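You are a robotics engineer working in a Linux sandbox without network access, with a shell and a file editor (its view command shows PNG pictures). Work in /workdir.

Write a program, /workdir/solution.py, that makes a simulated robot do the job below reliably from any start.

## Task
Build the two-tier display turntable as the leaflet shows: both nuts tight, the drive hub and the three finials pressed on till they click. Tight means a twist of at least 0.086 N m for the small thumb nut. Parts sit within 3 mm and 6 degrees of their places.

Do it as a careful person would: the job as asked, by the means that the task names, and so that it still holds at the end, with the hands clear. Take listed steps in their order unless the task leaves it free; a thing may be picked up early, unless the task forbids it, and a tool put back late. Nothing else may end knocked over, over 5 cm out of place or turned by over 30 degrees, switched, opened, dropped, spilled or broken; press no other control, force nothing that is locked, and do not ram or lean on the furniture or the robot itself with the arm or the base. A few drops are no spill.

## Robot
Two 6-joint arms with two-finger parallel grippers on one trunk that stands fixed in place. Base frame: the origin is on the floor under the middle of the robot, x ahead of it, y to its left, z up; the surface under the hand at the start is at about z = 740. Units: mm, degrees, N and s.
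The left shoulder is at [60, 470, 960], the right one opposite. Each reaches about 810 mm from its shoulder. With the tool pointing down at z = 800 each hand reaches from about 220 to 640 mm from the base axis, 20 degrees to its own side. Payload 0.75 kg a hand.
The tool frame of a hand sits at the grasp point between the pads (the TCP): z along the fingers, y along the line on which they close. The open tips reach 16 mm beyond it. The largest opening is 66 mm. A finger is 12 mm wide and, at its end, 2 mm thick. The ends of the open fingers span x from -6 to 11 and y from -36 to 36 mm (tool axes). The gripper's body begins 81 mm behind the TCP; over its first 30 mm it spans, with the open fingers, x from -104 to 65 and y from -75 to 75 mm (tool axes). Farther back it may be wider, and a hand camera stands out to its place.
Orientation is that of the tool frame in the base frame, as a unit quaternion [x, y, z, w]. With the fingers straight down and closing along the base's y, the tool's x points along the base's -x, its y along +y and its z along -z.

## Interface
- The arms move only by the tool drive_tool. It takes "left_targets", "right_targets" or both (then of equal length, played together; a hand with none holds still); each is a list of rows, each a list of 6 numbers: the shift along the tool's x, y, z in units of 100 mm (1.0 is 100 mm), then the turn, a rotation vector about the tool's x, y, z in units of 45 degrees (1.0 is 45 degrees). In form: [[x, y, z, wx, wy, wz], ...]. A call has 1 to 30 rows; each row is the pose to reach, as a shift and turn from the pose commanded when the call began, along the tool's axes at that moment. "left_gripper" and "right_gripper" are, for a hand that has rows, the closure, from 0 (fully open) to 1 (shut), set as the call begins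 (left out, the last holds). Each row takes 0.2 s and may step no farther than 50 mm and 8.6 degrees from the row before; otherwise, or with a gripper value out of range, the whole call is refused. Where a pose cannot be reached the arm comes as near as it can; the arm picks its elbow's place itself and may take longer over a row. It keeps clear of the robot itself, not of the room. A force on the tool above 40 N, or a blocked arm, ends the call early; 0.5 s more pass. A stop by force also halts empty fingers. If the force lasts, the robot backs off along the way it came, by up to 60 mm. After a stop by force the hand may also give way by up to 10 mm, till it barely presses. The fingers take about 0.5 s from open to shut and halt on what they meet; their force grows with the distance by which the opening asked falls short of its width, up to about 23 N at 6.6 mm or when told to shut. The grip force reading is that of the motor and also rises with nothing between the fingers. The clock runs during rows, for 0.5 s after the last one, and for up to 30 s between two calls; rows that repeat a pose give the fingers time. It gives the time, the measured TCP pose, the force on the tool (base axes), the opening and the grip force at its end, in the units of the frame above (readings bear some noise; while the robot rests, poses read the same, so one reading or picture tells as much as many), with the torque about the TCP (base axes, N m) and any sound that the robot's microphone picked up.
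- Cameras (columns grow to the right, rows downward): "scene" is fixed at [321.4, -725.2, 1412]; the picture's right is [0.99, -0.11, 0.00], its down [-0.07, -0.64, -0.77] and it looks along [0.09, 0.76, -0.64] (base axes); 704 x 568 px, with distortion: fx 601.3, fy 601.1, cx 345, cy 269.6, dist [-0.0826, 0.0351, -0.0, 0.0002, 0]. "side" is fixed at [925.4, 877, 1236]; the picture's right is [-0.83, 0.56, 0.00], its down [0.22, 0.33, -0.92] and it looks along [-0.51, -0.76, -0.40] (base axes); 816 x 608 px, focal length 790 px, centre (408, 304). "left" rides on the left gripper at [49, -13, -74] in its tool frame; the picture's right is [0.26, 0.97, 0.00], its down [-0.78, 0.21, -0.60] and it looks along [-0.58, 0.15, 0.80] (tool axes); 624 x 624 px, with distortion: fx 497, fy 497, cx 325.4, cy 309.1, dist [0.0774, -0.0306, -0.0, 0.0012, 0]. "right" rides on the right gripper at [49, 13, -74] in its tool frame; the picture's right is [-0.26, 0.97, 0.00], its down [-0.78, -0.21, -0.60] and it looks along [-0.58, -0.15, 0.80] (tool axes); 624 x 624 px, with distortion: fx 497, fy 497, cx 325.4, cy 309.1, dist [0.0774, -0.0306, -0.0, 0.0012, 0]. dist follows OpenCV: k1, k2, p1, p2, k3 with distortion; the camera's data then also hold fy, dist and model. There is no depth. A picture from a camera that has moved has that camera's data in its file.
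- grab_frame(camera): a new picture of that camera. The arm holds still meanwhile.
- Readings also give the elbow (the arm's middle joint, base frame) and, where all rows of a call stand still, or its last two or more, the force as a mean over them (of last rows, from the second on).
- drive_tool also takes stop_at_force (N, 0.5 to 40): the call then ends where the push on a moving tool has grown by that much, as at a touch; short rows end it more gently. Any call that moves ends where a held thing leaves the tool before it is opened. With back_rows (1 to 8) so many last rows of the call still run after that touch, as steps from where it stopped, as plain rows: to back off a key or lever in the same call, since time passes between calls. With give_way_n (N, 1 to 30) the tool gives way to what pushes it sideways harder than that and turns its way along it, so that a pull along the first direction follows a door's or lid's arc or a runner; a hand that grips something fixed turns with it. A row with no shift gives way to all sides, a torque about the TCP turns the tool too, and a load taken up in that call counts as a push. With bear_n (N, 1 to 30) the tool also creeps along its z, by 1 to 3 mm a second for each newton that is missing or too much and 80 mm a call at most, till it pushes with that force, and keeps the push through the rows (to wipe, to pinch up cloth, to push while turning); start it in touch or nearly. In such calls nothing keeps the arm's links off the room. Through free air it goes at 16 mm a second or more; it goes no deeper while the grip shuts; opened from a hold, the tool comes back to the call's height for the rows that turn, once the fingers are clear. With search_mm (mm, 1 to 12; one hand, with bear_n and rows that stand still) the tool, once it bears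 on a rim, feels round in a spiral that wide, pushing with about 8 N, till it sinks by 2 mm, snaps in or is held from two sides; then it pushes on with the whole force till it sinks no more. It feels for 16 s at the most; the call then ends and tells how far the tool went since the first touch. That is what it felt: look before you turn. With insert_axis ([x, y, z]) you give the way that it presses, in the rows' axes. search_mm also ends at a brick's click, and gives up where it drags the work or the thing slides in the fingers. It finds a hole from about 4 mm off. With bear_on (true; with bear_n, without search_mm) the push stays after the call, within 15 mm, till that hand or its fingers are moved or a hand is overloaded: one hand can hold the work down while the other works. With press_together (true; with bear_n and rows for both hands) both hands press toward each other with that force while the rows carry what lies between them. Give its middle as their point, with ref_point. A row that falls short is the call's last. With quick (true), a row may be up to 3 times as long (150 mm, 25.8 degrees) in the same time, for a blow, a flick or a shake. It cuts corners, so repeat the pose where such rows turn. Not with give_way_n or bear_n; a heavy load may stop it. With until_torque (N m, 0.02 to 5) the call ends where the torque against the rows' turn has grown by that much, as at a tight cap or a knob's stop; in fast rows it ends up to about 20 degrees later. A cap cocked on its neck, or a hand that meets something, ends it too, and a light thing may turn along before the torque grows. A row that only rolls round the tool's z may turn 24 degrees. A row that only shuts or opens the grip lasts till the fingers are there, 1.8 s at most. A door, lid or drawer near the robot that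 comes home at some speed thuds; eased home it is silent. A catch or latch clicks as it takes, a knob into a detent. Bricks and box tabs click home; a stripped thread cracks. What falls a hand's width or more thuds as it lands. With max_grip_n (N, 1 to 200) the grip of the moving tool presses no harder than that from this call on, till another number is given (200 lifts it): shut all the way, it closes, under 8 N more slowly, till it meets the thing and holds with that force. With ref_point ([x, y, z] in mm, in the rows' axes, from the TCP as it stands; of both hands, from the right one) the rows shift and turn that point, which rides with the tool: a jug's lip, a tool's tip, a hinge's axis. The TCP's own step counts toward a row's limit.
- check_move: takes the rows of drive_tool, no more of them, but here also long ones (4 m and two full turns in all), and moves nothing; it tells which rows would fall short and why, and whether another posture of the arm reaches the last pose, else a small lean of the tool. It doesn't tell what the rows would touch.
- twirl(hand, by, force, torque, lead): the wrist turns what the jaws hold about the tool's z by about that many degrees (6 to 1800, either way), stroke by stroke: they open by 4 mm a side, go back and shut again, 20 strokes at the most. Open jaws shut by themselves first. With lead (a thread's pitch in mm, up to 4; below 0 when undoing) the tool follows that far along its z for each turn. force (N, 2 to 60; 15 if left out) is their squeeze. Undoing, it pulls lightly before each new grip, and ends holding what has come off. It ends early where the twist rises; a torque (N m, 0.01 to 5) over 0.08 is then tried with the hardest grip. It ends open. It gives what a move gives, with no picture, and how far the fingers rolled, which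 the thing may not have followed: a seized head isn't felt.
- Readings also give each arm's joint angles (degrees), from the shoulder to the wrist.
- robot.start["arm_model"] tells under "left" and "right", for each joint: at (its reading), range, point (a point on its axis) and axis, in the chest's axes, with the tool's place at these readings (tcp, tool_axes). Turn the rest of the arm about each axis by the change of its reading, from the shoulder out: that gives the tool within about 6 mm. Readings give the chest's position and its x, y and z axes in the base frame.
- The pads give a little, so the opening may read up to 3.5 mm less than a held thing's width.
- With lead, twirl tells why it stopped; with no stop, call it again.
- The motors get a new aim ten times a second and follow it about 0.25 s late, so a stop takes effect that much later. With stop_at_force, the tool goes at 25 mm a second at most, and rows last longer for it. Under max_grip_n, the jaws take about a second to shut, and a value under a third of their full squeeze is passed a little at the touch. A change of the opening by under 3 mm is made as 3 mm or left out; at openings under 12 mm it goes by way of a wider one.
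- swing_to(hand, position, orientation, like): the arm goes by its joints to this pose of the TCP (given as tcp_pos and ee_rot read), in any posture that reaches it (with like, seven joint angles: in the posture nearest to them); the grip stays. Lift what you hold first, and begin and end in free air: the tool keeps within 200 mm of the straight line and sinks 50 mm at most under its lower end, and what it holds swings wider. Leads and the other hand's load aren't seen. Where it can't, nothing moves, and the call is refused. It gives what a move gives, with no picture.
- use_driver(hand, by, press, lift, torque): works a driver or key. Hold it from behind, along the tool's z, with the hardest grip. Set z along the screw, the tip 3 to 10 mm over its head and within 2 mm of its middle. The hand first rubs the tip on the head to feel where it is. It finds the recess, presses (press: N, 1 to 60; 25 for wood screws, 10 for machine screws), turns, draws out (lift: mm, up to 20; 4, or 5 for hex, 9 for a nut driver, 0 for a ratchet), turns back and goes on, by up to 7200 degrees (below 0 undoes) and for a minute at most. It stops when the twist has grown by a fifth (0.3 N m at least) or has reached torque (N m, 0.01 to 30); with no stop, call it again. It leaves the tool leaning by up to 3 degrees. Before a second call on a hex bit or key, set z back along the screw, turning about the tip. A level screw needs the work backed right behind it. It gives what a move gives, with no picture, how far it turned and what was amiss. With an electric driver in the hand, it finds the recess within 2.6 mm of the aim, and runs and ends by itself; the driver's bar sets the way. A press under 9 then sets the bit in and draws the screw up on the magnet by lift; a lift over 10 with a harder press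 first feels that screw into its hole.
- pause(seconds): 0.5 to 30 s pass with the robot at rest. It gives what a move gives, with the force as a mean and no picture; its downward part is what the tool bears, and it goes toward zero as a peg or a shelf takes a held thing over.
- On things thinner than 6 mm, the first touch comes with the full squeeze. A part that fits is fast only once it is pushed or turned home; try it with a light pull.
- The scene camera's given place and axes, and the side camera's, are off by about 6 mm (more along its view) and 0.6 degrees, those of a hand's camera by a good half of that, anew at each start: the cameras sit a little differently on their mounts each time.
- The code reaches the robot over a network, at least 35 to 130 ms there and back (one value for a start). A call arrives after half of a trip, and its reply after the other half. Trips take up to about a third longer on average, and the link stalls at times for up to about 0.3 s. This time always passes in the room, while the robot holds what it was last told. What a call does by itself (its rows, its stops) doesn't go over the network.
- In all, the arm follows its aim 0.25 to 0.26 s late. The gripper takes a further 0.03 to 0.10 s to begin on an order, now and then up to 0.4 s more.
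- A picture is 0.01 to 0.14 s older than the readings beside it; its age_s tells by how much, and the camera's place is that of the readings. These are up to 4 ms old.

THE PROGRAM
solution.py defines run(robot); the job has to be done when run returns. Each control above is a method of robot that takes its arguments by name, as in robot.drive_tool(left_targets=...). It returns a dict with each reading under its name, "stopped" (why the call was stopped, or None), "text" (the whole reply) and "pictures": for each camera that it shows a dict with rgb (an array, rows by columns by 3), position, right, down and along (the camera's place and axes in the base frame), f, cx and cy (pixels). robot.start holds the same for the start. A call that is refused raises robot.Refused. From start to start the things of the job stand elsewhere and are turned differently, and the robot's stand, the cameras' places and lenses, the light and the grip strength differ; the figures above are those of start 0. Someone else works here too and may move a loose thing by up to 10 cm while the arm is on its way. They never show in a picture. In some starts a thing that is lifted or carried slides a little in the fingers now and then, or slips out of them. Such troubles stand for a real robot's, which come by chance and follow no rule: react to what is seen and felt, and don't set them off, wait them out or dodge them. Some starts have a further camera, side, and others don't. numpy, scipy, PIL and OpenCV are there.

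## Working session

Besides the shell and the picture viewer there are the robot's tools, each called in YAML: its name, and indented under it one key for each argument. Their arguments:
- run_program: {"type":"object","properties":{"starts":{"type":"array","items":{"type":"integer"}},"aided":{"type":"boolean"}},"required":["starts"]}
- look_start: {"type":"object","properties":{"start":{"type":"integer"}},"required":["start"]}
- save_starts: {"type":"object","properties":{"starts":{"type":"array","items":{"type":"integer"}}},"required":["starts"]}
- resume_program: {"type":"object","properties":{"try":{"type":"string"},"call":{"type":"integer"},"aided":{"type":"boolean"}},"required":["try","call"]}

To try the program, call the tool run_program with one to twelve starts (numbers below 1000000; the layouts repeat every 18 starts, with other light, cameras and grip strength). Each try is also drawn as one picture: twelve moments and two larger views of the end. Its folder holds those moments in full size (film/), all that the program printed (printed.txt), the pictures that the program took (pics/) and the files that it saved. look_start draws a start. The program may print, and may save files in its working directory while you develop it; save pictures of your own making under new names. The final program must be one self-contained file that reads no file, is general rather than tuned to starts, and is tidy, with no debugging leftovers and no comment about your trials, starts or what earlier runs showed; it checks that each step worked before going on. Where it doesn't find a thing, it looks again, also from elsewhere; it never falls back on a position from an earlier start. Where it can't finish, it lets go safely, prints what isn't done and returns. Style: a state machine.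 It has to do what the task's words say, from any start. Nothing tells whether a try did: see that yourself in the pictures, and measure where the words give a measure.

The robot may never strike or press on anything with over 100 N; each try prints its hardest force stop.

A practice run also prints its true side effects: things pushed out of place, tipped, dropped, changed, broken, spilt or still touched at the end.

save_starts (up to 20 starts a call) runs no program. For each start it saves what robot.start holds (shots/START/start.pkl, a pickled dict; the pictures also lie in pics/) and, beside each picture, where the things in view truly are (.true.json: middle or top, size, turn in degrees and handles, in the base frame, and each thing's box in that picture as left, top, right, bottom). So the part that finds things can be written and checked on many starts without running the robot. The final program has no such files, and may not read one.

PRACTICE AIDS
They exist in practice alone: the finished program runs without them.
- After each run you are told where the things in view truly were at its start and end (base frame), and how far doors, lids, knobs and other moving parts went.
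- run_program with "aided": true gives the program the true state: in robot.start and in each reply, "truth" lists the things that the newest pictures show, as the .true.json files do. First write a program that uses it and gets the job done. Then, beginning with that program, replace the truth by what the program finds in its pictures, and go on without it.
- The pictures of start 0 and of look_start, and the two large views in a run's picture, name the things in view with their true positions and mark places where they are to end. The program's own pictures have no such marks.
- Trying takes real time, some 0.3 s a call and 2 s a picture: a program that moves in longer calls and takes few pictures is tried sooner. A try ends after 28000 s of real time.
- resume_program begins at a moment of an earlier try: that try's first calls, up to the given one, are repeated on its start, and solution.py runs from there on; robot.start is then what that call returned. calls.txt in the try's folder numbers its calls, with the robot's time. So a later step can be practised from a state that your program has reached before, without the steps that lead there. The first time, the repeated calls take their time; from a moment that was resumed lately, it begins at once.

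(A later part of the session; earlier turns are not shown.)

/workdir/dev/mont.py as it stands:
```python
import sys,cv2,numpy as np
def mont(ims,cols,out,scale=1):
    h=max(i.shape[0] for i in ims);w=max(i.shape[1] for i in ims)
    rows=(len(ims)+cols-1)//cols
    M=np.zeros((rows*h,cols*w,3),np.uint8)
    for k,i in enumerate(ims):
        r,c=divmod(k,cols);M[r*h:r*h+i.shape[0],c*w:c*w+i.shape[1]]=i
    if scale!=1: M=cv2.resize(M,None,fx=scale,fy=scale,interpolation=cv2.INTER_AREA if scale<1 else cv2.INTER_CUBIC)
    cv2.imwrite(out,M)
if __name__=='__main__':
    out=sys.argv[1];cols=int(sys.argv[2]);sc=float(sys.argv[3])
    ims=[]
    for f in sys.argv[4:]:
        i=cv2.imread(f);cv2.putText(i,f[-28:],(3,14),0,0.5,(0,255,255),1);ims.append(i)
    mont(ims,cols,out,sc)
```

View /workdir/dev/v/a.png

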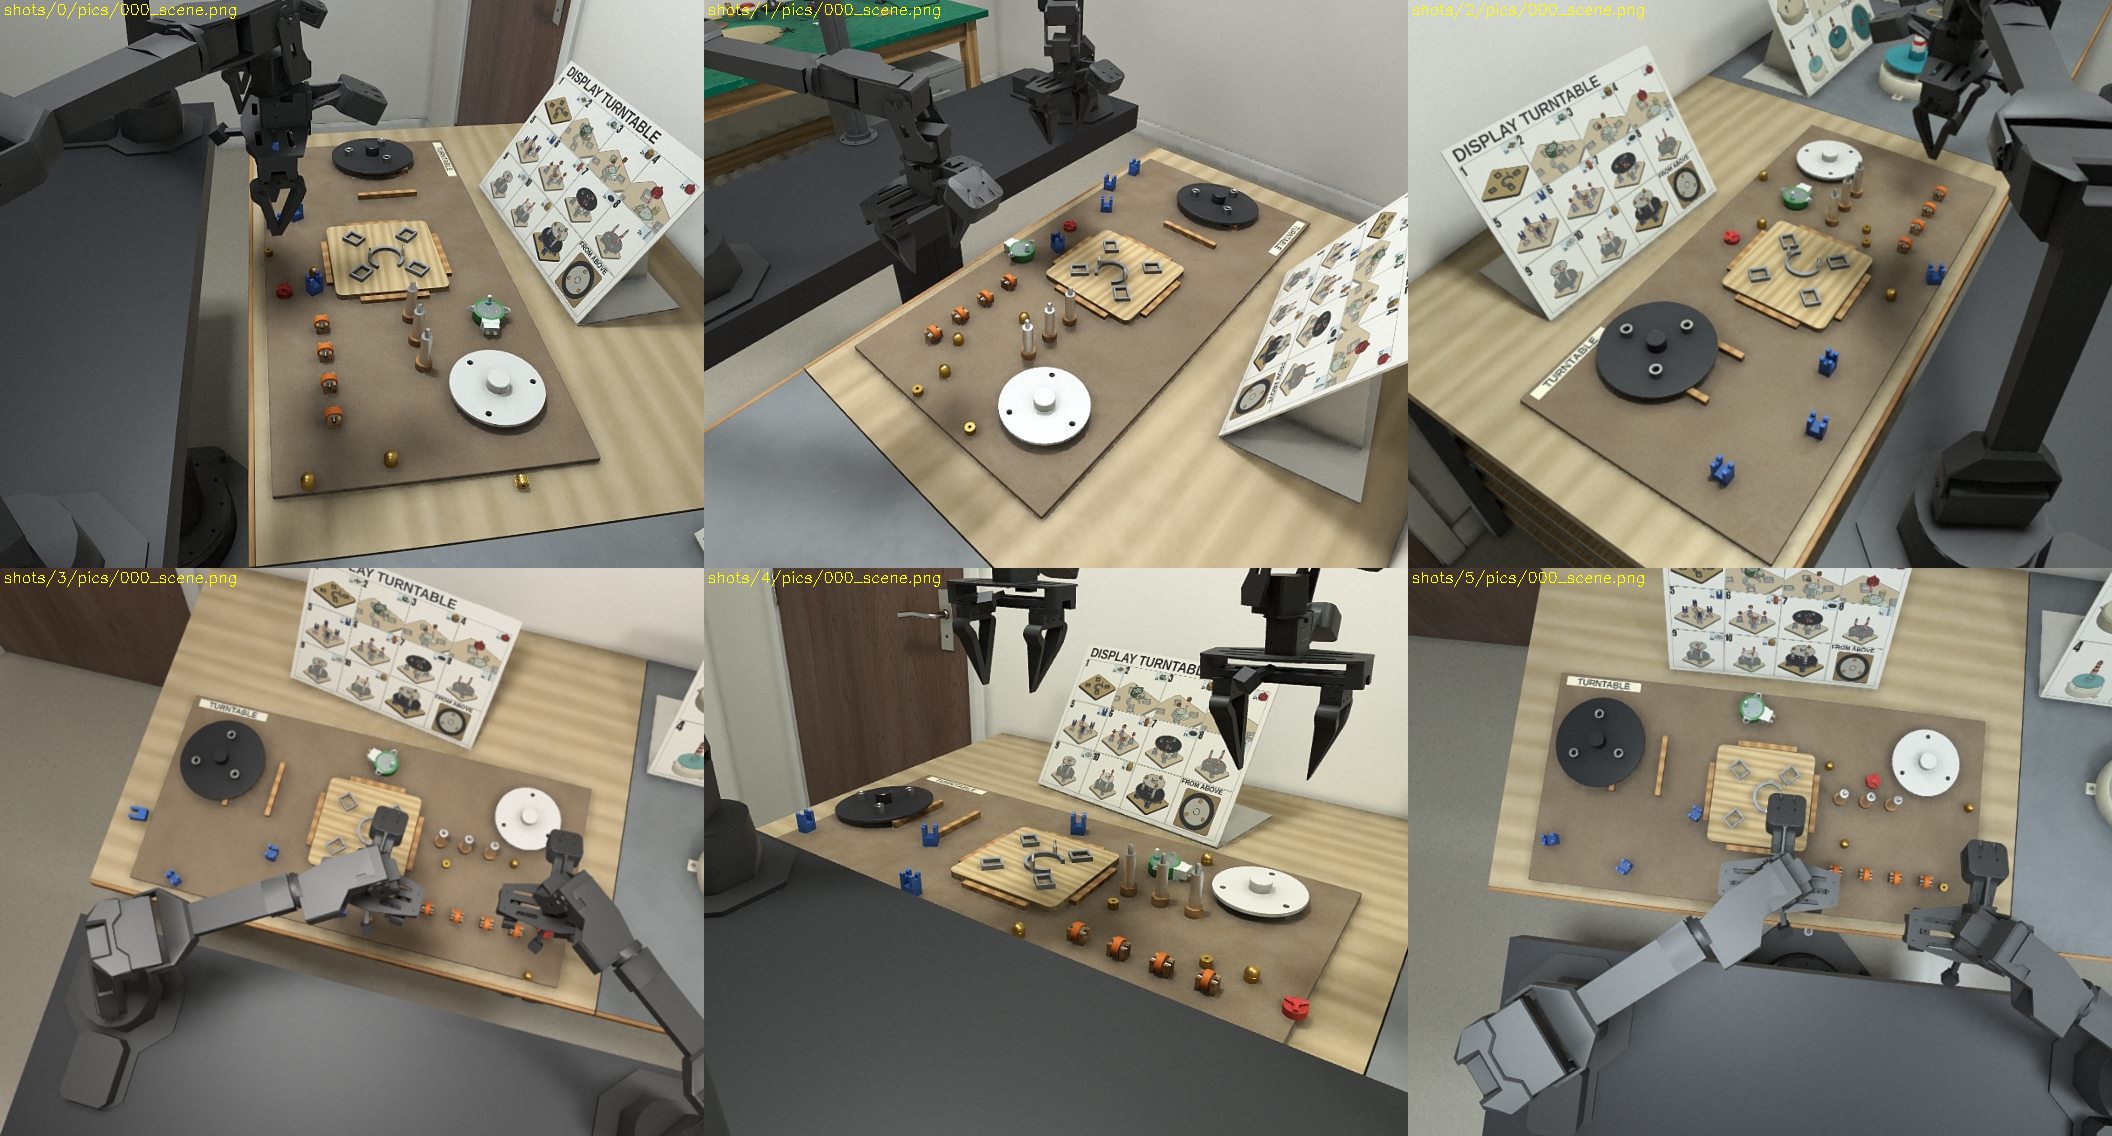

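View /workdir/dev/v/b.png

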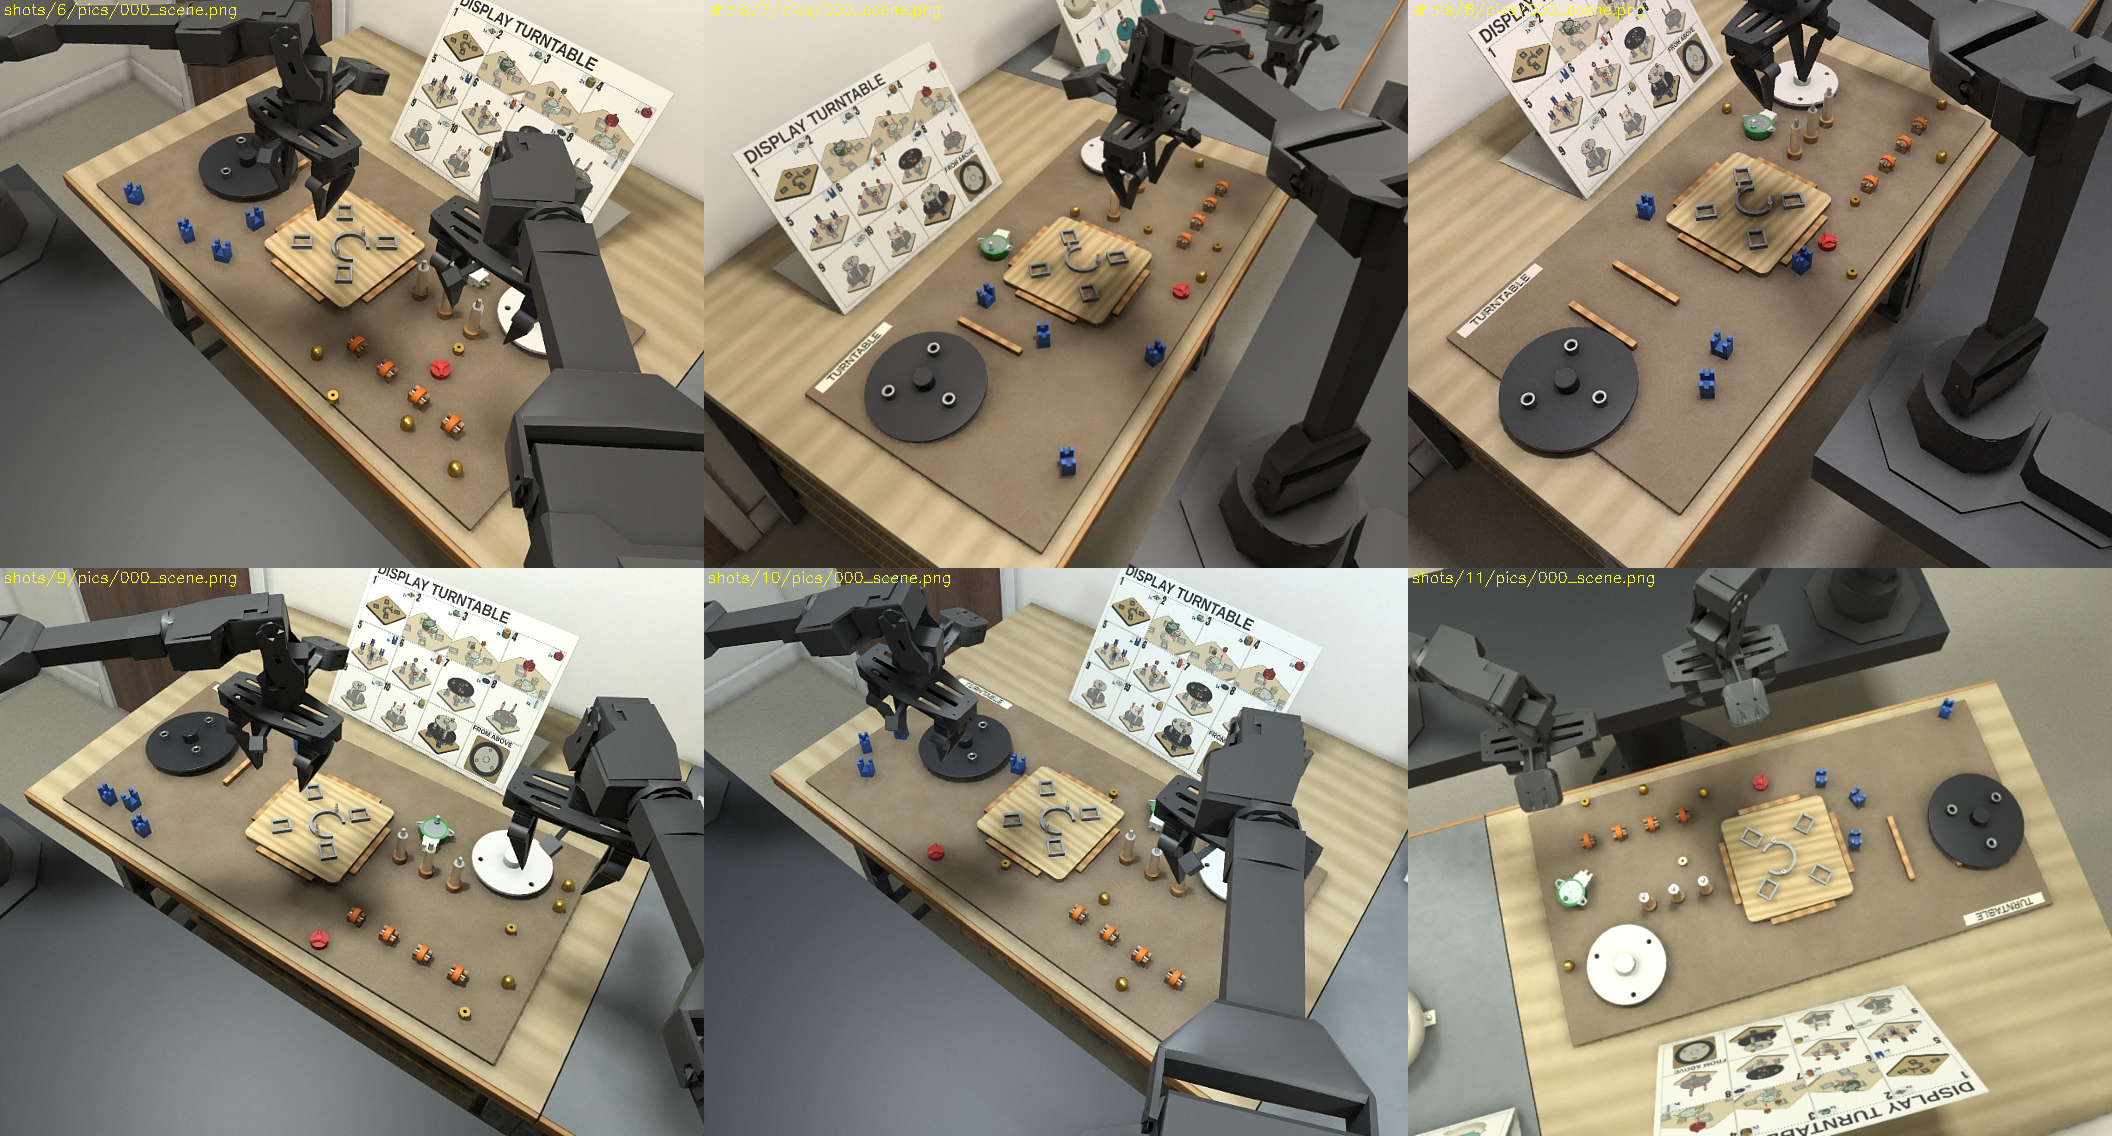

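View /workdir/dev/v/c.png

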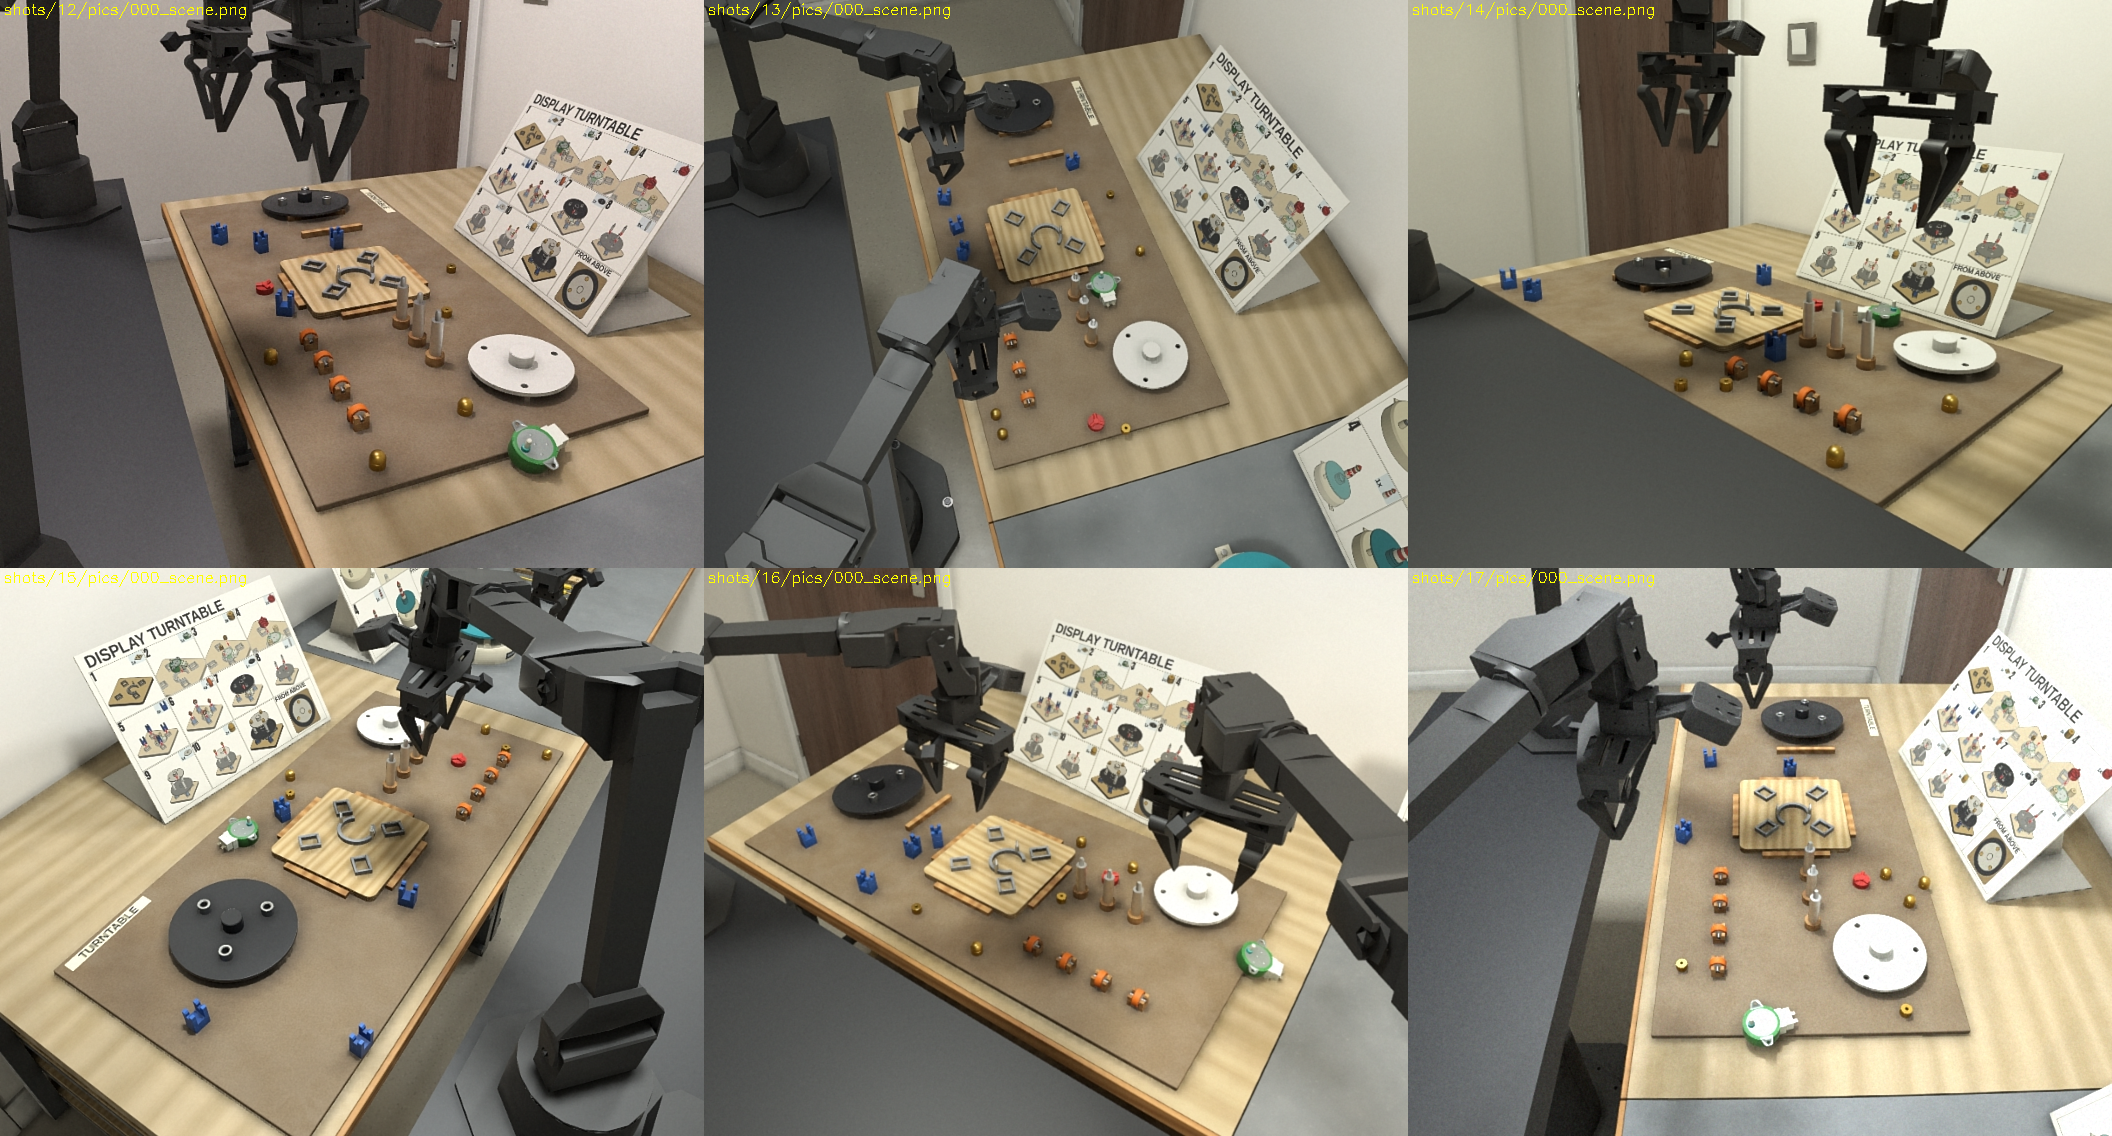

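View /workdir/dev/v/leaf.png

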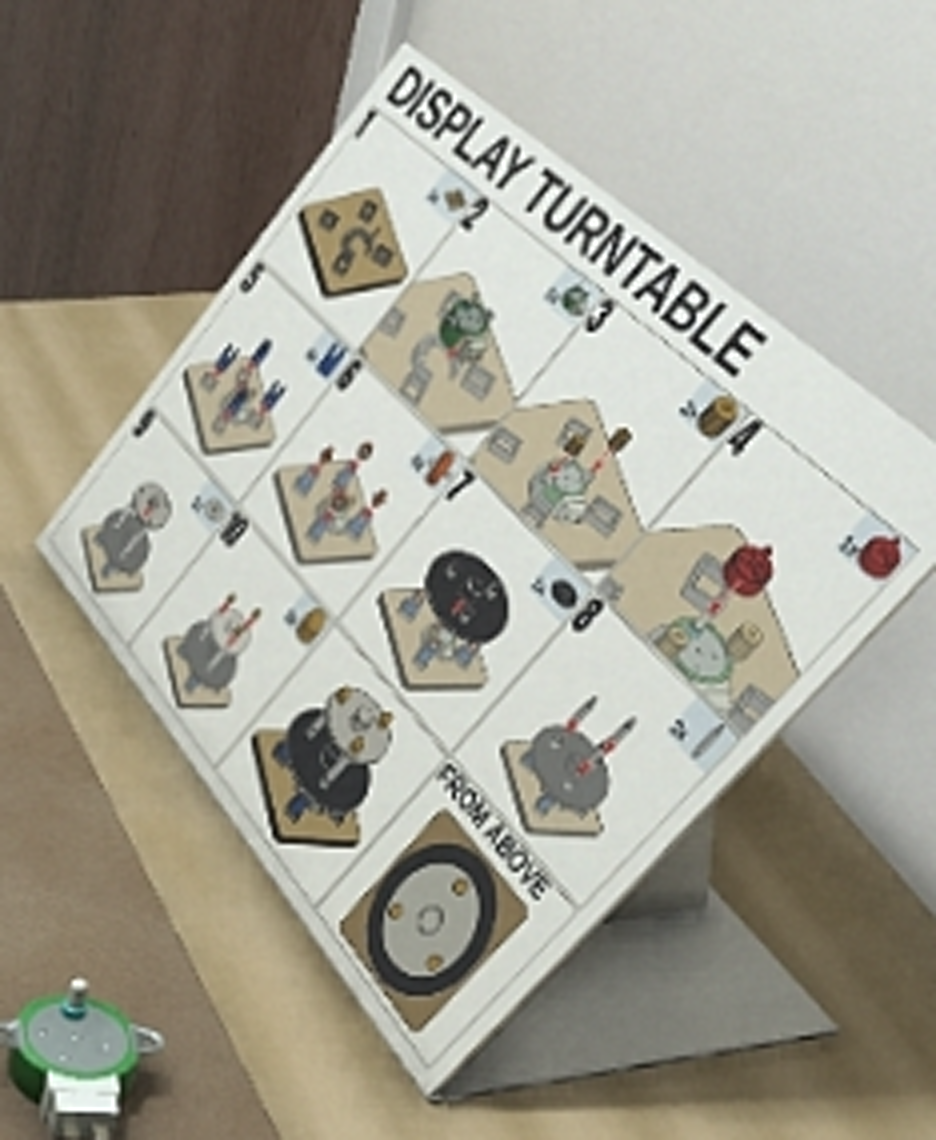

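```bash
cd /workdir; python3 -c "
import json,glob,pickle,numpy as np
for s in range(18):
    T={}
    for f in sorted(glob.glob(f'shots/{s}/pics/*.true.json')):
        for t in json.load(open(f))['things']:
            T[(t['name'],tuple(t['centre']))]=t
    st=pickle.load(open(f'shots/{s}/start.pkl','rb'))
    print('==',s,list(st['pictures']),st['chest position'],st['chest axes'][0],st['left_tcp_pos'],st['right_tcp_pos'], {c:(p['f'],p['rgb'].shape[:2]) for c,p in st['pictures'].items()})
    by={}
    for k,t in T.items(): by.setdefault(k[0],[]).append(t)
    for n,l in by.items():
        if n in('orange roller','pillar'): l=l[:1]
        print('  ',n,[(tuple(int(x) for x in t['centre']),int(t['yaw']),t['tilt']) for t in l])
"
```

```text
== 0 ['scene', 'right', 'left', 'side'] [-0.2, -0.2, 960.1] [1.0, 0.0004, 0.0] [276.2, 88.3, 1068.7] [312.7, -167.3, 1052.9] {'scene': (601.3, (568, 704)), 'right': (497.0, (624, 624)), 'left': (497.0, (624, 624)), 'side': (789.5, (608, 816))}
   green gear motor [((626, -85, 767), -101, 0)]
   roller bracket [((300, 208, 766), 138, 0), ((361, 23, 766), 29, 0), ((311, 502, 766), 119, 0), ((342, 236, 766), 29, 0)]
   orange roller [((365, -65, 762), -179, 90)]
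   black platter [((523, 445, 766), -32, 4)]
   pillar [((505, -60, 788), -90, 0)]
   white upper tier [((595, -220, 771), -90, 0)]
   small thumb nut [((287, 130, 755), 142, 0), ((587, -357, 747), 173, 90)]
== 1 ['scene', 'right', 'left', 'side'] [0.1, -0.0, 959.8] [1.0, 0.0, 0.0] [333.3, 119.8, 984.7] [445.5, -263.6, 989.2] {'scene': (534.1, (568, 704)), 'right': (497.0, (624, 624)), 'left': (497.0, (624, 624)), 'side': (777.0, (608, 816))}
   green gear motor [((310, 14, 767), 179, 0)]
   roller bracket [((357, 77, 766), 162, 0), ((295, 329, 766), -164, 0), ((296, 425, 766), -82, 0), ((344, 252, 766), -143, 0)]
   orange roller [((365, -65, 762), 6, 90)]
   black platter [((517, 432, 767), -13, 5)]
   pillar [((505, -60, 788), -90, 0)]
   white upper tier [((595, -220, 771), -90, 0)]
   small thumb nut [((436, -326, 755), -45, 0), ((543, -317, 755), -23, 0)]
== 2 ['scene', 'right', 'left', 'side'] [-0.1, 0.1, 960.2] [1.0, 0.0, 0.0] [261.7, 126.4, 1076.4] [325.7, -139.5, 1018.5] {'scene': (625.1, (568, 704)), 'right': (497.0, (624, 624)), 'left': (497.0, (624, 624)), 'side': (714.1, (608, 816))}
   green gear motor [((540, -36, 767), -90, 0)]
   roller bracket [((242, 32, 766), 30, 0), ((340, 509, 766), -2, 0), ((271, 388, 766), -174, 0), ((307, 288, 766), 88, 0)]
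   orange roller [((315, -15, 762), 174, 90)]
   black platter [((534, 397, 771), 158, 0)]
   pillar [((455, -10, 788), -90, 0)]
   white upper tier [((545, -170, 771), -90, 0)]
   small thumb nut [((376, 11, 755), 146, 0), ((391, -22, 755), 8, 0)]
== 3 ['scene', 'right', 'left', 'side'] [0.0, 0.1, 959.9] [1.0, 0.0, 0.0] [275.3, 91.9, 1065.8] [314.1, -163.6, 1041.1] {'scene': (725.3, (568, 704)), 'right': (497.0, (624, 624)), 'left': (497.0, (624, 624)), 'side': (742.3, (608, 816))}
   green gear motor [((644, 144, 767), 69, 0)]
   roller bracket [((316, 148, 766), -68, 0), ((297, 478, 766), 58, 0), ((410, 597, 749), 5, 90), ((395, 306, 766), 173, 0)]
   orange roller [((365, -15, 762), -178, 90)]
   black platter [((564, 464, 768), 142, 6)]
   pillar [((505, -10, 788), -90, 0)]
   white upper tier [((595, -170, 771), -90, 0)]
   small thumb nut [((463, -31, 755), -156, 0), ((360, 151, 755), 19, 0)]
== 4 ['scene', 'right', 'left', 'side'] [0.0, -0.1, 960.2] [1.0, 0.0, 0.0] [306.8, 177.9, 1076.2] [334.4, -115.7, 1026.6] {'scene': (667.9, (568, 704)), 'right': (497.0, (624, 624)), 'left': (497.0, (624, 624)), 'side': (835.2, (608, 816))}
   green gear motor [((540, 64, 767), -90, 0)]
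   roller bracket [((584, 257, 766), -67, 0), ((410, 432, 766), -56, 0), ((277, 342, 766), 90, 0), ((327, 648, 766), -173, 0)]
   orange roller [((315, 85, 762), 177, 90)]
   black platter [((471, 609, 766), 10, 4)]
   pillar [((455, 90, 788), -90, 0)]
   white upper tier [((545, -70, 771), -90, 0)]
   small thumb nut [((408, 88, 755), -23, 0), ((356, -70, 755), 6, 0)]
== 5 ['scene', 'right', 'left', 'side'] [0.2, -0.0, 959.8] [1.0, 0.0004, 0.0] [316.8, 158.7, 1034.5] [279.4, -76.8, 1073.0] {'scene': (571.0, (568, 704)), 'right': (497.0, (624, 624)), 'left': (497.0, (624, 624)), 'side': (751.0, (608, 816))}
   green gear motor [((658, 218, 767), -109, 0)]
   roller bracket [((362, 123, 766), -180, 0), ((361, 581, 766), 108, 0), ((442, 311, 766), -23, 0), ((326, 432, 766), 150, 0)]
   orange roller [((365, 35, 762), -176, 90)]
   black platter [((562, 517, 768), 34, 6)]
   pillar [((505, 40, 788), -90, 0)]
   white upper tier [((595, -120, 771), -90, 0)]
   small thumb nut [((343, 184, 755), 15, 0), ((358, -176, 755), 52, 0)]
== 6 ['scene', 'right', 'left', 'side'] [-0.1, -0.1, 959.9] [1.0, 0.0, 0.0] [348.5, 62.8, 1015.7] [373.6, -187.2, 991.1] {'scene': (649.6, (568, 704)), 'right': (497.0, (624, 624)), 'left': (497.0, (624, 624)), 'side': (709.7, (608, 816))}
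   green gear motor [((590, -36, 767), -90, 0)]
   roller bracket [((420, 281, 766), 178, 0), ((321, 337, 766), 74, 0), ((336, 260, 766), -61, 0), ((308, 476, 766), 116, 0)]
   orange roller [((365, -15, 762), 133, 90)]
   black platter [((503, 403, 771), 95, 0)]
   pillar [((505, -10, 788), -90, 0)]
   white upper tier [((595, -170, 771), -90, 0)]
   small thumb nut [((466, -117, 755), -65, 0), ((285, -49, 755), 65, 0)]
== 7 ['scene', 'right', 'left', 'side'] [0.1, -0.0, 960.0] [1.0, 0.0004, 0.0] [367.8, 245.1, 1023.6] [284.3, -55.8, 1042.7] {'scene': (631.4, (568, 704)), 'right': (497.0, (624, 624)), 'left': (497.0, (624, 624)), 'side': (718.8, (608, 816))}
   green gear motor [((639, 219, 767), -77, 0)]
   roller bracket [((313, 508, 766), -49, 0), ((455, 351, 766), 131, 0), ((296, 290, 766), 72, 0), ((578, 333, 766), -92, 0)]
   orange roller [((365, 35, 762), -173, 90)]
   black platter [((551, 515, 768), -157, 6)]
   pillar [((505, 40, 788), -90, 0)]
   white upper tier [((595, -120, 771), -90, 0)]
   small thumb nut [((310, 15, 755), -73, 0), ((434, 39, 755), 31, 0)]
== 8 ['scene', 'right', 'left', 'side'] [-0.1, -0.0, 959.9] [1.0, 0.0, 0.0] [411.8, 326.2, 1052.5] [352.2, -29.1, 958.9] {'scene': (703.8, (568, 704)), 'right': (497.0, (624, 624)), 'left': (497.0, (624, 624)), 'side': (835.2, (608, 816))}
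   green gear motor [((590, 114, 767), -90, 0)]
   roller bracket [((619, 384, 766), 107, 0), ((364, 335, 766), 81, 0), ((372, 516, 766), -170, 0), ((352, 573, 766), -54, 0)]
   orange roller [((365, 135, 762), -170, 90)]
   black platter [((499, 676, 765), 98, 0)]
   pillar [((505, 140, 788), -90, 0)]
   white upper tier [((595, -20, 771), -90, 0)]
   small thumb nut [((297, 305, 755), -16, 0), ((366, 178, 755), -127, 0)]
== 9 ['scene', 'right', 'left', 'side'] [-0.1, -0.3, 960.1] [1.0, 0.0, 0.0] [343.6, 88.3, 1035.8] [390.2, -248.5, 1035.2] {'scene': (622.3, (568, 704)), 'right': (497.0, (624, 624)), 'left': (497.0, (624, 624)), 'side': (744.7, (608, 816))}
   green gear motor [((571, -35, 767), -166, 0)]
   roller bracket [((339, 443, 766), -4, 0), ((627, 282, 766), 150, 0), ((324, 488, 766), 87, 0), ((306, 384, 766), -95, 0)]
   orange roller [((365, -15, 762), 166, 90)]
   black platter [((519, 467, 768), -92, 6)]
   pillar [((505, -10, 788), -90, 0)]
   white upper tier [((595, -170, 771), -90, 0)]
   small thumb nut [((320, -224, 755), -101, 0), ((481, -221, 755), 21, 0)]
== 10 ['scene', 'right', 'left', 'side'] [-0.2, -0.0, 959.9] [1.0, 0.0, 0.0] [287.8, 37.4, 1053.2] [327.5, -349.6, 1051.9] {'scene': (601.7, (568, 704)), 'right': (497.0, (624, 624)), 'left': (497.0, (624, 624)), 'side': (835.2, (608, 816))}
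   green gear motor [((618, -157, 767), -173, 0)]
   roller bracket [((367, 336, 766), 125, 0), ((479, 364, 766), 119, 0), ((551, 118, 766), 107, 0), ((410, 390, 766), -123, 0)]
   orange roller [((365, -165, 762), 173, 90)]
   black platter [((530, 235, 771), -90, 0)]
   pillar [((505, -160, 788), -90, 0)]
   white upper tier [((595, -320, 771), -90, 0)]
   small thumb nut [((367, -12, 755), -119, 0), ((611, -59, 755), 69, 0)]
== 11 ['scene', 'right', 'left', 'side'] [0.1, -0.1, 960.0] [1.0, 0.0, 0.0] [322.9, 146.8, 1059.6] [335.3, -113.1, 1003.2] {'scene': (620.2, (568, 704)), 'right': (497.0, (624, 624)), 'left': (497.0, (624, 624)), 'side': (708.7, (608, 816))}
   green gear motor [((443, -176, 767), 128, 0)]
   roller bracket [((495, 315, 766), -16, 0), ((298, 567, 766), -35, 0), ((368, 293, 766), -16, 0), ((421, 345, 766), -161, 0)]
   orange roller [((365, 35, 762), 92, 90)]
   black platter [((519, 541, 767), 151, 5)]
   pillar [((505, 40, 788), -90, 0)]
   white upper tier [((595, -120, 771), -90, 0)]
   small thumb nut [((289, -130, 755), -171, 0), ((447, 14, 755), -96, 0)]
== 12 ['scene', 'right', 'left', 'side'] [-0.1, -0.1, 960.1] [1.0, 0.0004, 0.0] [275.9, 91.0, 1057.9] [317.6, -156.2, 1071.1] {'scene': (657.2, (568, 704)), 'right': (497.0, (624, 624)), 'left': (497.0, (624, 624)), 'side': (779.9, (608, 816))}
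   green gear motor [((530, -253, 764), 9, 15)]
   roller bracket [((361, 131, 766), -31, 0), ((385, 360, 766), 101, 0), ((324, 421, 766), 123, 0), ((516, 329, 766), -91, 0)]
   orange roller [((365, 35, 762), 170, 90)]
   black platter [((527, 544, 766), -19, 4)]
   pillar [((505, 40, 788), -90, 0)]
   white upper tier [((595, -120, 771), -90, 0)]
   small thumb nut [((579, 41, 755), -40, 0), ((659, 168, 755), -170, 0)]
== 13 ['scene', 'right', 'left', 'side'] [0.0, -0.1, 960.0] [1.0, 0.0, 0.0] [361.1, 211.1, 1043.7] [322.5, -146.7, 1042.0] {'scene': (725.3, (568, 704)), 'right': (497.0, (624, 624)), 'left': (497.0, (624, 624)), 'side': (665.3, (608, 816))}
   green gear motor [((612, 81, 767), -90, 0)]
   roller bracket [((377, 301, 766), -170, 0), ((648, 400, 766), -172, 0), ((377, 237, 766), -121, 0), ((369, 379, 766), -21, 0)]
   orange roller [((415, 85, 762), 175, 90)]
   black platter [((573, 604, 766), 127, 4)]
   pillar [((555, 90, 788), -90, 0)]
   white upper tier [((645, -70, 771), -90, 0)]
   small thumb nut [((699, 301, 755), 156, 0), ((558, -187, 755), 54, 0)]
== 14 ['scene', 'right', 'left', 'side'] [0.1, 0.0, 960.0] [1.0, 0.0004, 0.0] [355.3, 221.2, 1038.5] [342.5, -89.0, 1000.3] {'scene': (651.2, (568, 704)), 'right': (497.0, (624, 624)), 'left': (497.0, (624, 624)), 'side': (782.7, (608, 816))}
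   green gear motor [((650, 128, 767), 127, 0)]
   roller bracket [((439, 139, 766), -97, 0), ((660, 382, 766), 75, 0), ((311, 672, 766), 171, 0), ((313, 582, 766), -64, 0)]
   orange roller [((365, 135, 762), 166, 90)]
   black platter [((550, 535, 771), -94, 0)]
   pillar [((505, 140, 788), -90, 0)]
   white upper tier [((595, -20, 771), -90, 0)]
   small thumb nut [((292, 153, 755), 102, 0), ((331, 116, 755), 176, 0)]
== 15 ['scene', 'right', 'left', 'side'] [-0.0, -0.1, 960.0] [1.0, 0.0004, 0.0] [379.9, 174.9, 992.0] [328.6, -131.6, 1045.5] {'scene': (635.9, (568, 704)), 'right': (497.0, (624, 624)), 'left': (497.0, (624, 624)), 'side': (748.8, (608, 816))}
   green gear motor [((648, 285, 767), 76, 0)]
   roller bracket [((620, 201, 766), 159, 0), ((477, 570, 766), -96, 0), ((353, 254, 766), 11, 0), ((288, 488, 766), -96, 0)]
   orange roller [((365, 35, 762), 177, 90)]
   black platter [((530, 435, 771), -90, 0)]
   pillar [((505, 40, 788), -90, 0)]
   white upper tier [((595, -120, 771), -90, 0)]
   small thumb nut [((641, 151, 755), -70, 0), ((376, -177, 755), 77, 0)]
== 16 ['scene', 'right', 'left', 'side'] [-0.1, 0.1, 960.1] [1.0, 0.0, 0.0] [332.7, 119.4, 1028.5] [369.2, -196.6, 1022.0] {'scene': (648.1, (568, 704)), 'right': (497.0, (624, 624)), 'left': (497.0, (624, 624)), 'side': (772.4, (608, 816))}
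   green gear motor [((523, -259, 762), -82, 16)]
   roller bracket [((344, 513, 766), 169, 0), ((429, 335, 766), -178, 0), ((473, 318, 766), 49, 0), ((320, 334, 766), 101, 0)]
   orange roller [((365, 35, 762), 175, 90)]
   black platter [((528, 524, 767), -111, 5)]
   pillar [((505, 40, 788), -90, 0)]
   white upper tier [((595, -120, 771), -90, 0)]
   small thumb nut [((328, 233, 755), -22, 0), ((475, 57, 755), -83, 0)]
== 17 ['scene', 'right', 'left', 'side'] [-0.0, 0.1, 960.0] [1.0, 0.0, 0.0] [421.3, 261.6, 1029.7] [284.4, -59.4, 1069.0] {'scene': (600.5, (568, 704)), 'right': (497.0, (624, 624)), 'left': (497.0, (624, 624)), 'side': (762.2, (608, 816))}
   green gear motor [((435, -130, 767), 15, 0)]
   roller bracket [((336, 449, 766), -171, 0), ((299, 232, 766), -119, 0), ((492, 413, 766), -73, 0), ((331, 660, 766), -72, 0)]
   orange roller [((365, 135, 762), -155, 90)]
   black platter [((530, 606, 769), 109, 6)]
   pillar [((505, 140, 788), -90, 0)]
   white upper tier [((595, -20, 771), -90, 0)]
   small thumb nut [((314, -35, 755), -122, 0), ((617, -112, 755), -66, 0)]
```

save_starts:
  starts: [18,19,20,21,36,39,1000,54321]

```text
shots/18: start.pkl, pics/000_scene.true.json, pics/000_right.true.json, pics/000_left.true.json, pics/000_side.true.json
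shots/19: start.pkl, pics/000_scene.true.json, pics/000_right.true.json, pics/000_left.true.json, pics/000_side.true.json
shots/20: start.pkl, pics/000_scene.true.json, pics/000_right.true.json, pics/000_left.true.json, pics/000_side.true.json
shots/21: start.pkl, pics/000_scene.true.json, pics/000_right.true.json, pics/000_left.true.json, pics/000_side.true.json
shots/36: start.pkl, pics/000_scene.true.json, pics/000_right.true.json, pics/000_left.true.json, pics/000_side.true.json
shots/39: start.pkl, pics/000_scene.true.json, pics/000_right.true.json, pics/000_left.true.json, pics/000_side.true.json
shots/1000: start.pkl, pics/000_scene.true.json, pics/000_right.true.json, pics/000_left.true.json, pics/000_side.true.json
shots/54321: start.pkl, pics/000_scene.true.json, pics/000_right.true.json, pics/000_left.true.json, pics/000_side.true.json
```

look_start:
  start: 3

```text
t: 0.0
left_tcp_pos: [275.3, 91.9, 1065.8]
left_ee_rot: [0.0, 1.0, 0.007, -0.004]
left_contact_force: [0.2, 0.5, 0.2]
left_wrist_torque: [-0.03, -0.02, -0.02]
left_grip_width: 66.1
left_grip_force: 0.1
left_joint angles: [60.3, 16.0, 0.0, 67.6, 0.0, 97.3, 60.3]
left_elbow: [129.1, 347.9, 1232.0]
right_tcp_pos: [314.1, -163.6, 1041.1]
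right_ee_rot: [-0.001, 1.0, -0.003, -0.003]
right_contact_force: [1.3, -1.2, 0.5]
right_wrist_torque: [-0.04, -0.01, 0.02]
right_grip_width: 66.1
right_grip_force: 0.0
right_joint angles: [50.3, 7.9, 0.0, 83.7, 0.1, 89.0, 50.2]
right_elbow: [124.0, -393.0, 1249.2]
chest position: [0.0, 0.1, 959.9]
chest axes: [[1.0, 0.0, 0.0], [0.0, 1.0, 0.0], [0.0, 0.0, 1.0]]
pictures: runs/003_start3/pics/000_scene.png, runs/003_start3/pics/000_right.png, runs/003_start3/pics/000_left.png, runs/003_start3/pics/000_side.png
```

```bash
cd /workdir; python3 -c "
import json,glob,pickle,numpy as np
for s in [0,18,36,1,19,3,21,39,1000,54321]:
    T={}
    for f in sorted(glob.glob(f'shots/{s}/pics/*.true.json')):
        for t in json.load(open(f))['things']:
            T[(t['name'],tuple(t['centre']))]=t
    st=pickle.load(open(f'shots/{s}/start.pkl','rb'))
    print('==',s,s%18,list(st['pictures']),st['left_tcp_pos'],st['right_tcp_pos'], st['pictures']['scene']['position'],st['pictures']['left']['f'],st['pictures']['left']['dist'])
    by={}
    for k,t in T.items(): by.setdefault(k[0],[]).append(t)
    for n,l in by.items():
        if n in('orange roller','pillar','white upper tier'): continue
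        print('  ',n,[(tuple(int(x) for x in t['centre']),int(t['yaw']),t['tilt']) for t in l])
"; ls runs/*; python3 dev/mont.py dev/v/a.png 3 1 shots/{0,18,36,3,21,39}/pics/000_left.png
```

```text
== 0 0 ['scene', 'right', 'left', 'side'] [276.2, 88.3, 1068.7] [312.7, -167.3, 1052.9] [ 321.4 -725.2 1412. ] 497.0 [ 0.0774 -0.0306 -0.      0.0012  0.    ]
   green gear motor [((626, -85, 767), -101, 0)]
   roller bracket [((300, 208, 766), 138, 0), ((361, 23, 766), 29, 0), ((311, 502, 766), 119, 0), ((342, 236, 766), 29, 0)]
   black platter [((523, 445, 766), -32, 4)]
   small thumb nut [((287, 130, 755), 142, 0), ((587, -357, 747), 173, 90)]
== 18 0 ['scene', 'right', 'left', 'side'] [287.1, 40.9, 1052.8] [312.3, -166.9, 1079.9] [  66.2   99.5 1818.9] 497.0 [ 0.0774 -0.0306 -0.      0.0012  0.    ]
   green gear motor [((626, -85, 767), -101, 0)]
   roller bracket [((300, 208, 766), 138, 0), ((361, 23, 766), 29, 0), ((311, 502, 766), 119, 0), ((342, 236, 766), 29, 0)]
   black platter [((523, 445, 766), -32, 4)]
   small thumb nut [((287, 130, 755), 142, 0), ((587, -357, 747), 173, 90)]
== 36 0 ['scene', 'right', 'left', 'side'] [349.6, 53.8, 1000.4] [430.4, -303.5, 1020.3] [ 134.8   54.1 1843.2] 497.0 [ 0.0774 -0.0306 -0.      0.0012  0.    ]
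   green gear motor [((626, -85, 767), -101, 0)]
   roller bracket [((300, 208, 766), 138, 0), ((361, 23, 766), 29, 0), ((311, 502, 766), 119, 0), ((342, 236, 766), 29, 0)]
   black platter [((523, 445, 766), -32, 4)]
   small thumb nut [((287, 130, 755), 142, 0), ((587, -358, 747), 173, 90)]
== 1 1 ['scene', 'right', 'left', 'side'] [333.3, 119.8, 984.7] [445.5, -263.6, 989.2] [ 909.6 -559.5 1403.6] 497.0 [ 0.0774 -0.0306 -0.      0.0012  0.    ]
   green gear motor [((310, 14, 767), 179, 0)]
   roller bracket [((357, 77, 766), 162, 0), ((295, 329, 766), -164, 0), ((296, 425, 766), -82, 0), ((344, 252, 766), -143, 0)]
   black platter [((517, 432, 767), -13, 5)]
   small thumb nut [((436, -326, 755), -45, 0), ((543, -317, 755), -23, 0)]
== 19 1 ['scene', 'right', 'left', 'side'] [341.8, 93.5, 1022.3] [314.0, -164.0, 1070.5] [ 322.5 -917.  1721.2] 497.0 [ 0.0774 -0.0306 -0.      0.0012  0.    ]
   green gear motor [((310, 14, 767), 179, 0)]
   roller bracket [((357, 77, 766), 162, 0), ((295, 329, 766), -164, 0), ((296, 425, 766), -82, 0), ((344, 252, 766), -143, 0)]
   black platter [((517, 432, 767), -13, 5)]
   small thumb nut [((436, -326, 755), -45, 0), ((543, -317, 755), -23, 0)]
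== 3 3 ['scene', 'right', 'left', 'side'] [275.3, 91.9, 1065.8] [314.1, -163.6, 1041.1] [  34.    59.4 2133.3] 497.0 [ 0.0774 -0.0306 -0.      0.0012  0.    ]
   green gear motor [((644, 144, 767), 69, 0)]
   roller bracket [((316, 148, 766), -68, 0), ((297, 478, 766), 58, 0), ((410, 597, 749), 5, 90), ((395, 306, 766), 173, 0)]
   black platter [((564, 464, 768), 142, 6)]
   small thumb nut [((463, -31, 755), -156, 0), ((360, 151, 755), 19, 0)]
== 21 3 ['scene', 'right', 'left', 'side'] [274.1, 95.1, 1066.1] [427.8, -269.3, 1012.3] [ -89.7 -379.3 1442.1] 497.0 [ 0.0774 -0.0306 -0.      0.0012  0.    ]
   green gear motor [((644, 144, 767), 69, 0)]
   roller bracket [((316, 148, 766), -68, 0), ((297, 478, 766), 58, 0), ((410, 597, 749), 5, 90), ((395, 306, 766), 173, 0)]
   black platter [((564, 464, 768), 142, 6)]
   small thumb nut [((463, -31, 755), -156, 0), ((360, 151, 755), 19, 0)]
== 39 3 ['scene', 'right', 'left', 'side'] [332.0, 123.5, 1036.7] [369.0, -196.5, 1029.0] [  27.7 -368.3 1553.3] 497.0 [ 0.0774 -0.0306 -0.      0.0012  0.    ]
   green gear motor [((644, 144, 767), 69, 0)]
   roller bracket [((316, 148, 766), -68, 0), ((297, 478, 766), 58, 0), ((410, 597, 749), 5, 90), ((395, 306, 766), 173, 0)]
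   black platter [((564, 464, 768), 142, 6)]
   small thumb nut [((463, -31, 755), -156, 0), ((360, 151, 755), 19, 0)]
== 1000 10 ['scene', 'right', 'left', 'side'] [289.4, 19.8, 1035.9] [322.1, -333.2, 1043.8] [  46.4 -782.7 1186.9] 497.0 [ 0.0774 -0.0306 -0.      0.0012  0.    ]
   green gear motor [((618, -157, 767), -173, 0)]
   roller bracket [((367, 336, 766), 125, 0), ((479, 364, 766), 119, 0), ((551, 118, 766), 107, 0), ((410, 390, 766), -123, 0)]
   black platter [((530, 235, 771), -90, 0)]
   small thumb nut [((367, -12, 755), -119, 0), ((611, -59, 755), 69, 0)]
== 54321 15 ['scene', 'right', 'left', 'side'] [400.5, 212.3, 996.7] [340.2, -95.7, 984.2] [ 470.4 -408.5 1604.1] 497.0 [ 0.0774 -0.0306 -0.      0.0012  0.    ]
   green gear motor [((648, 285, 767), 76, 0)]
   roller bracket [((620, 201, 766), 159, 0), ((477, 570, 766), -96, 0), ((353, 254, 766), 11, 0), ((288, 488, 766), -96, 0)]
   black platter [((530, 435, 771), -90, 0)]
   small thumb nut [((641, 151, 755), -70, 0), ((376, -177, 755), 77, 0)]
pics
```

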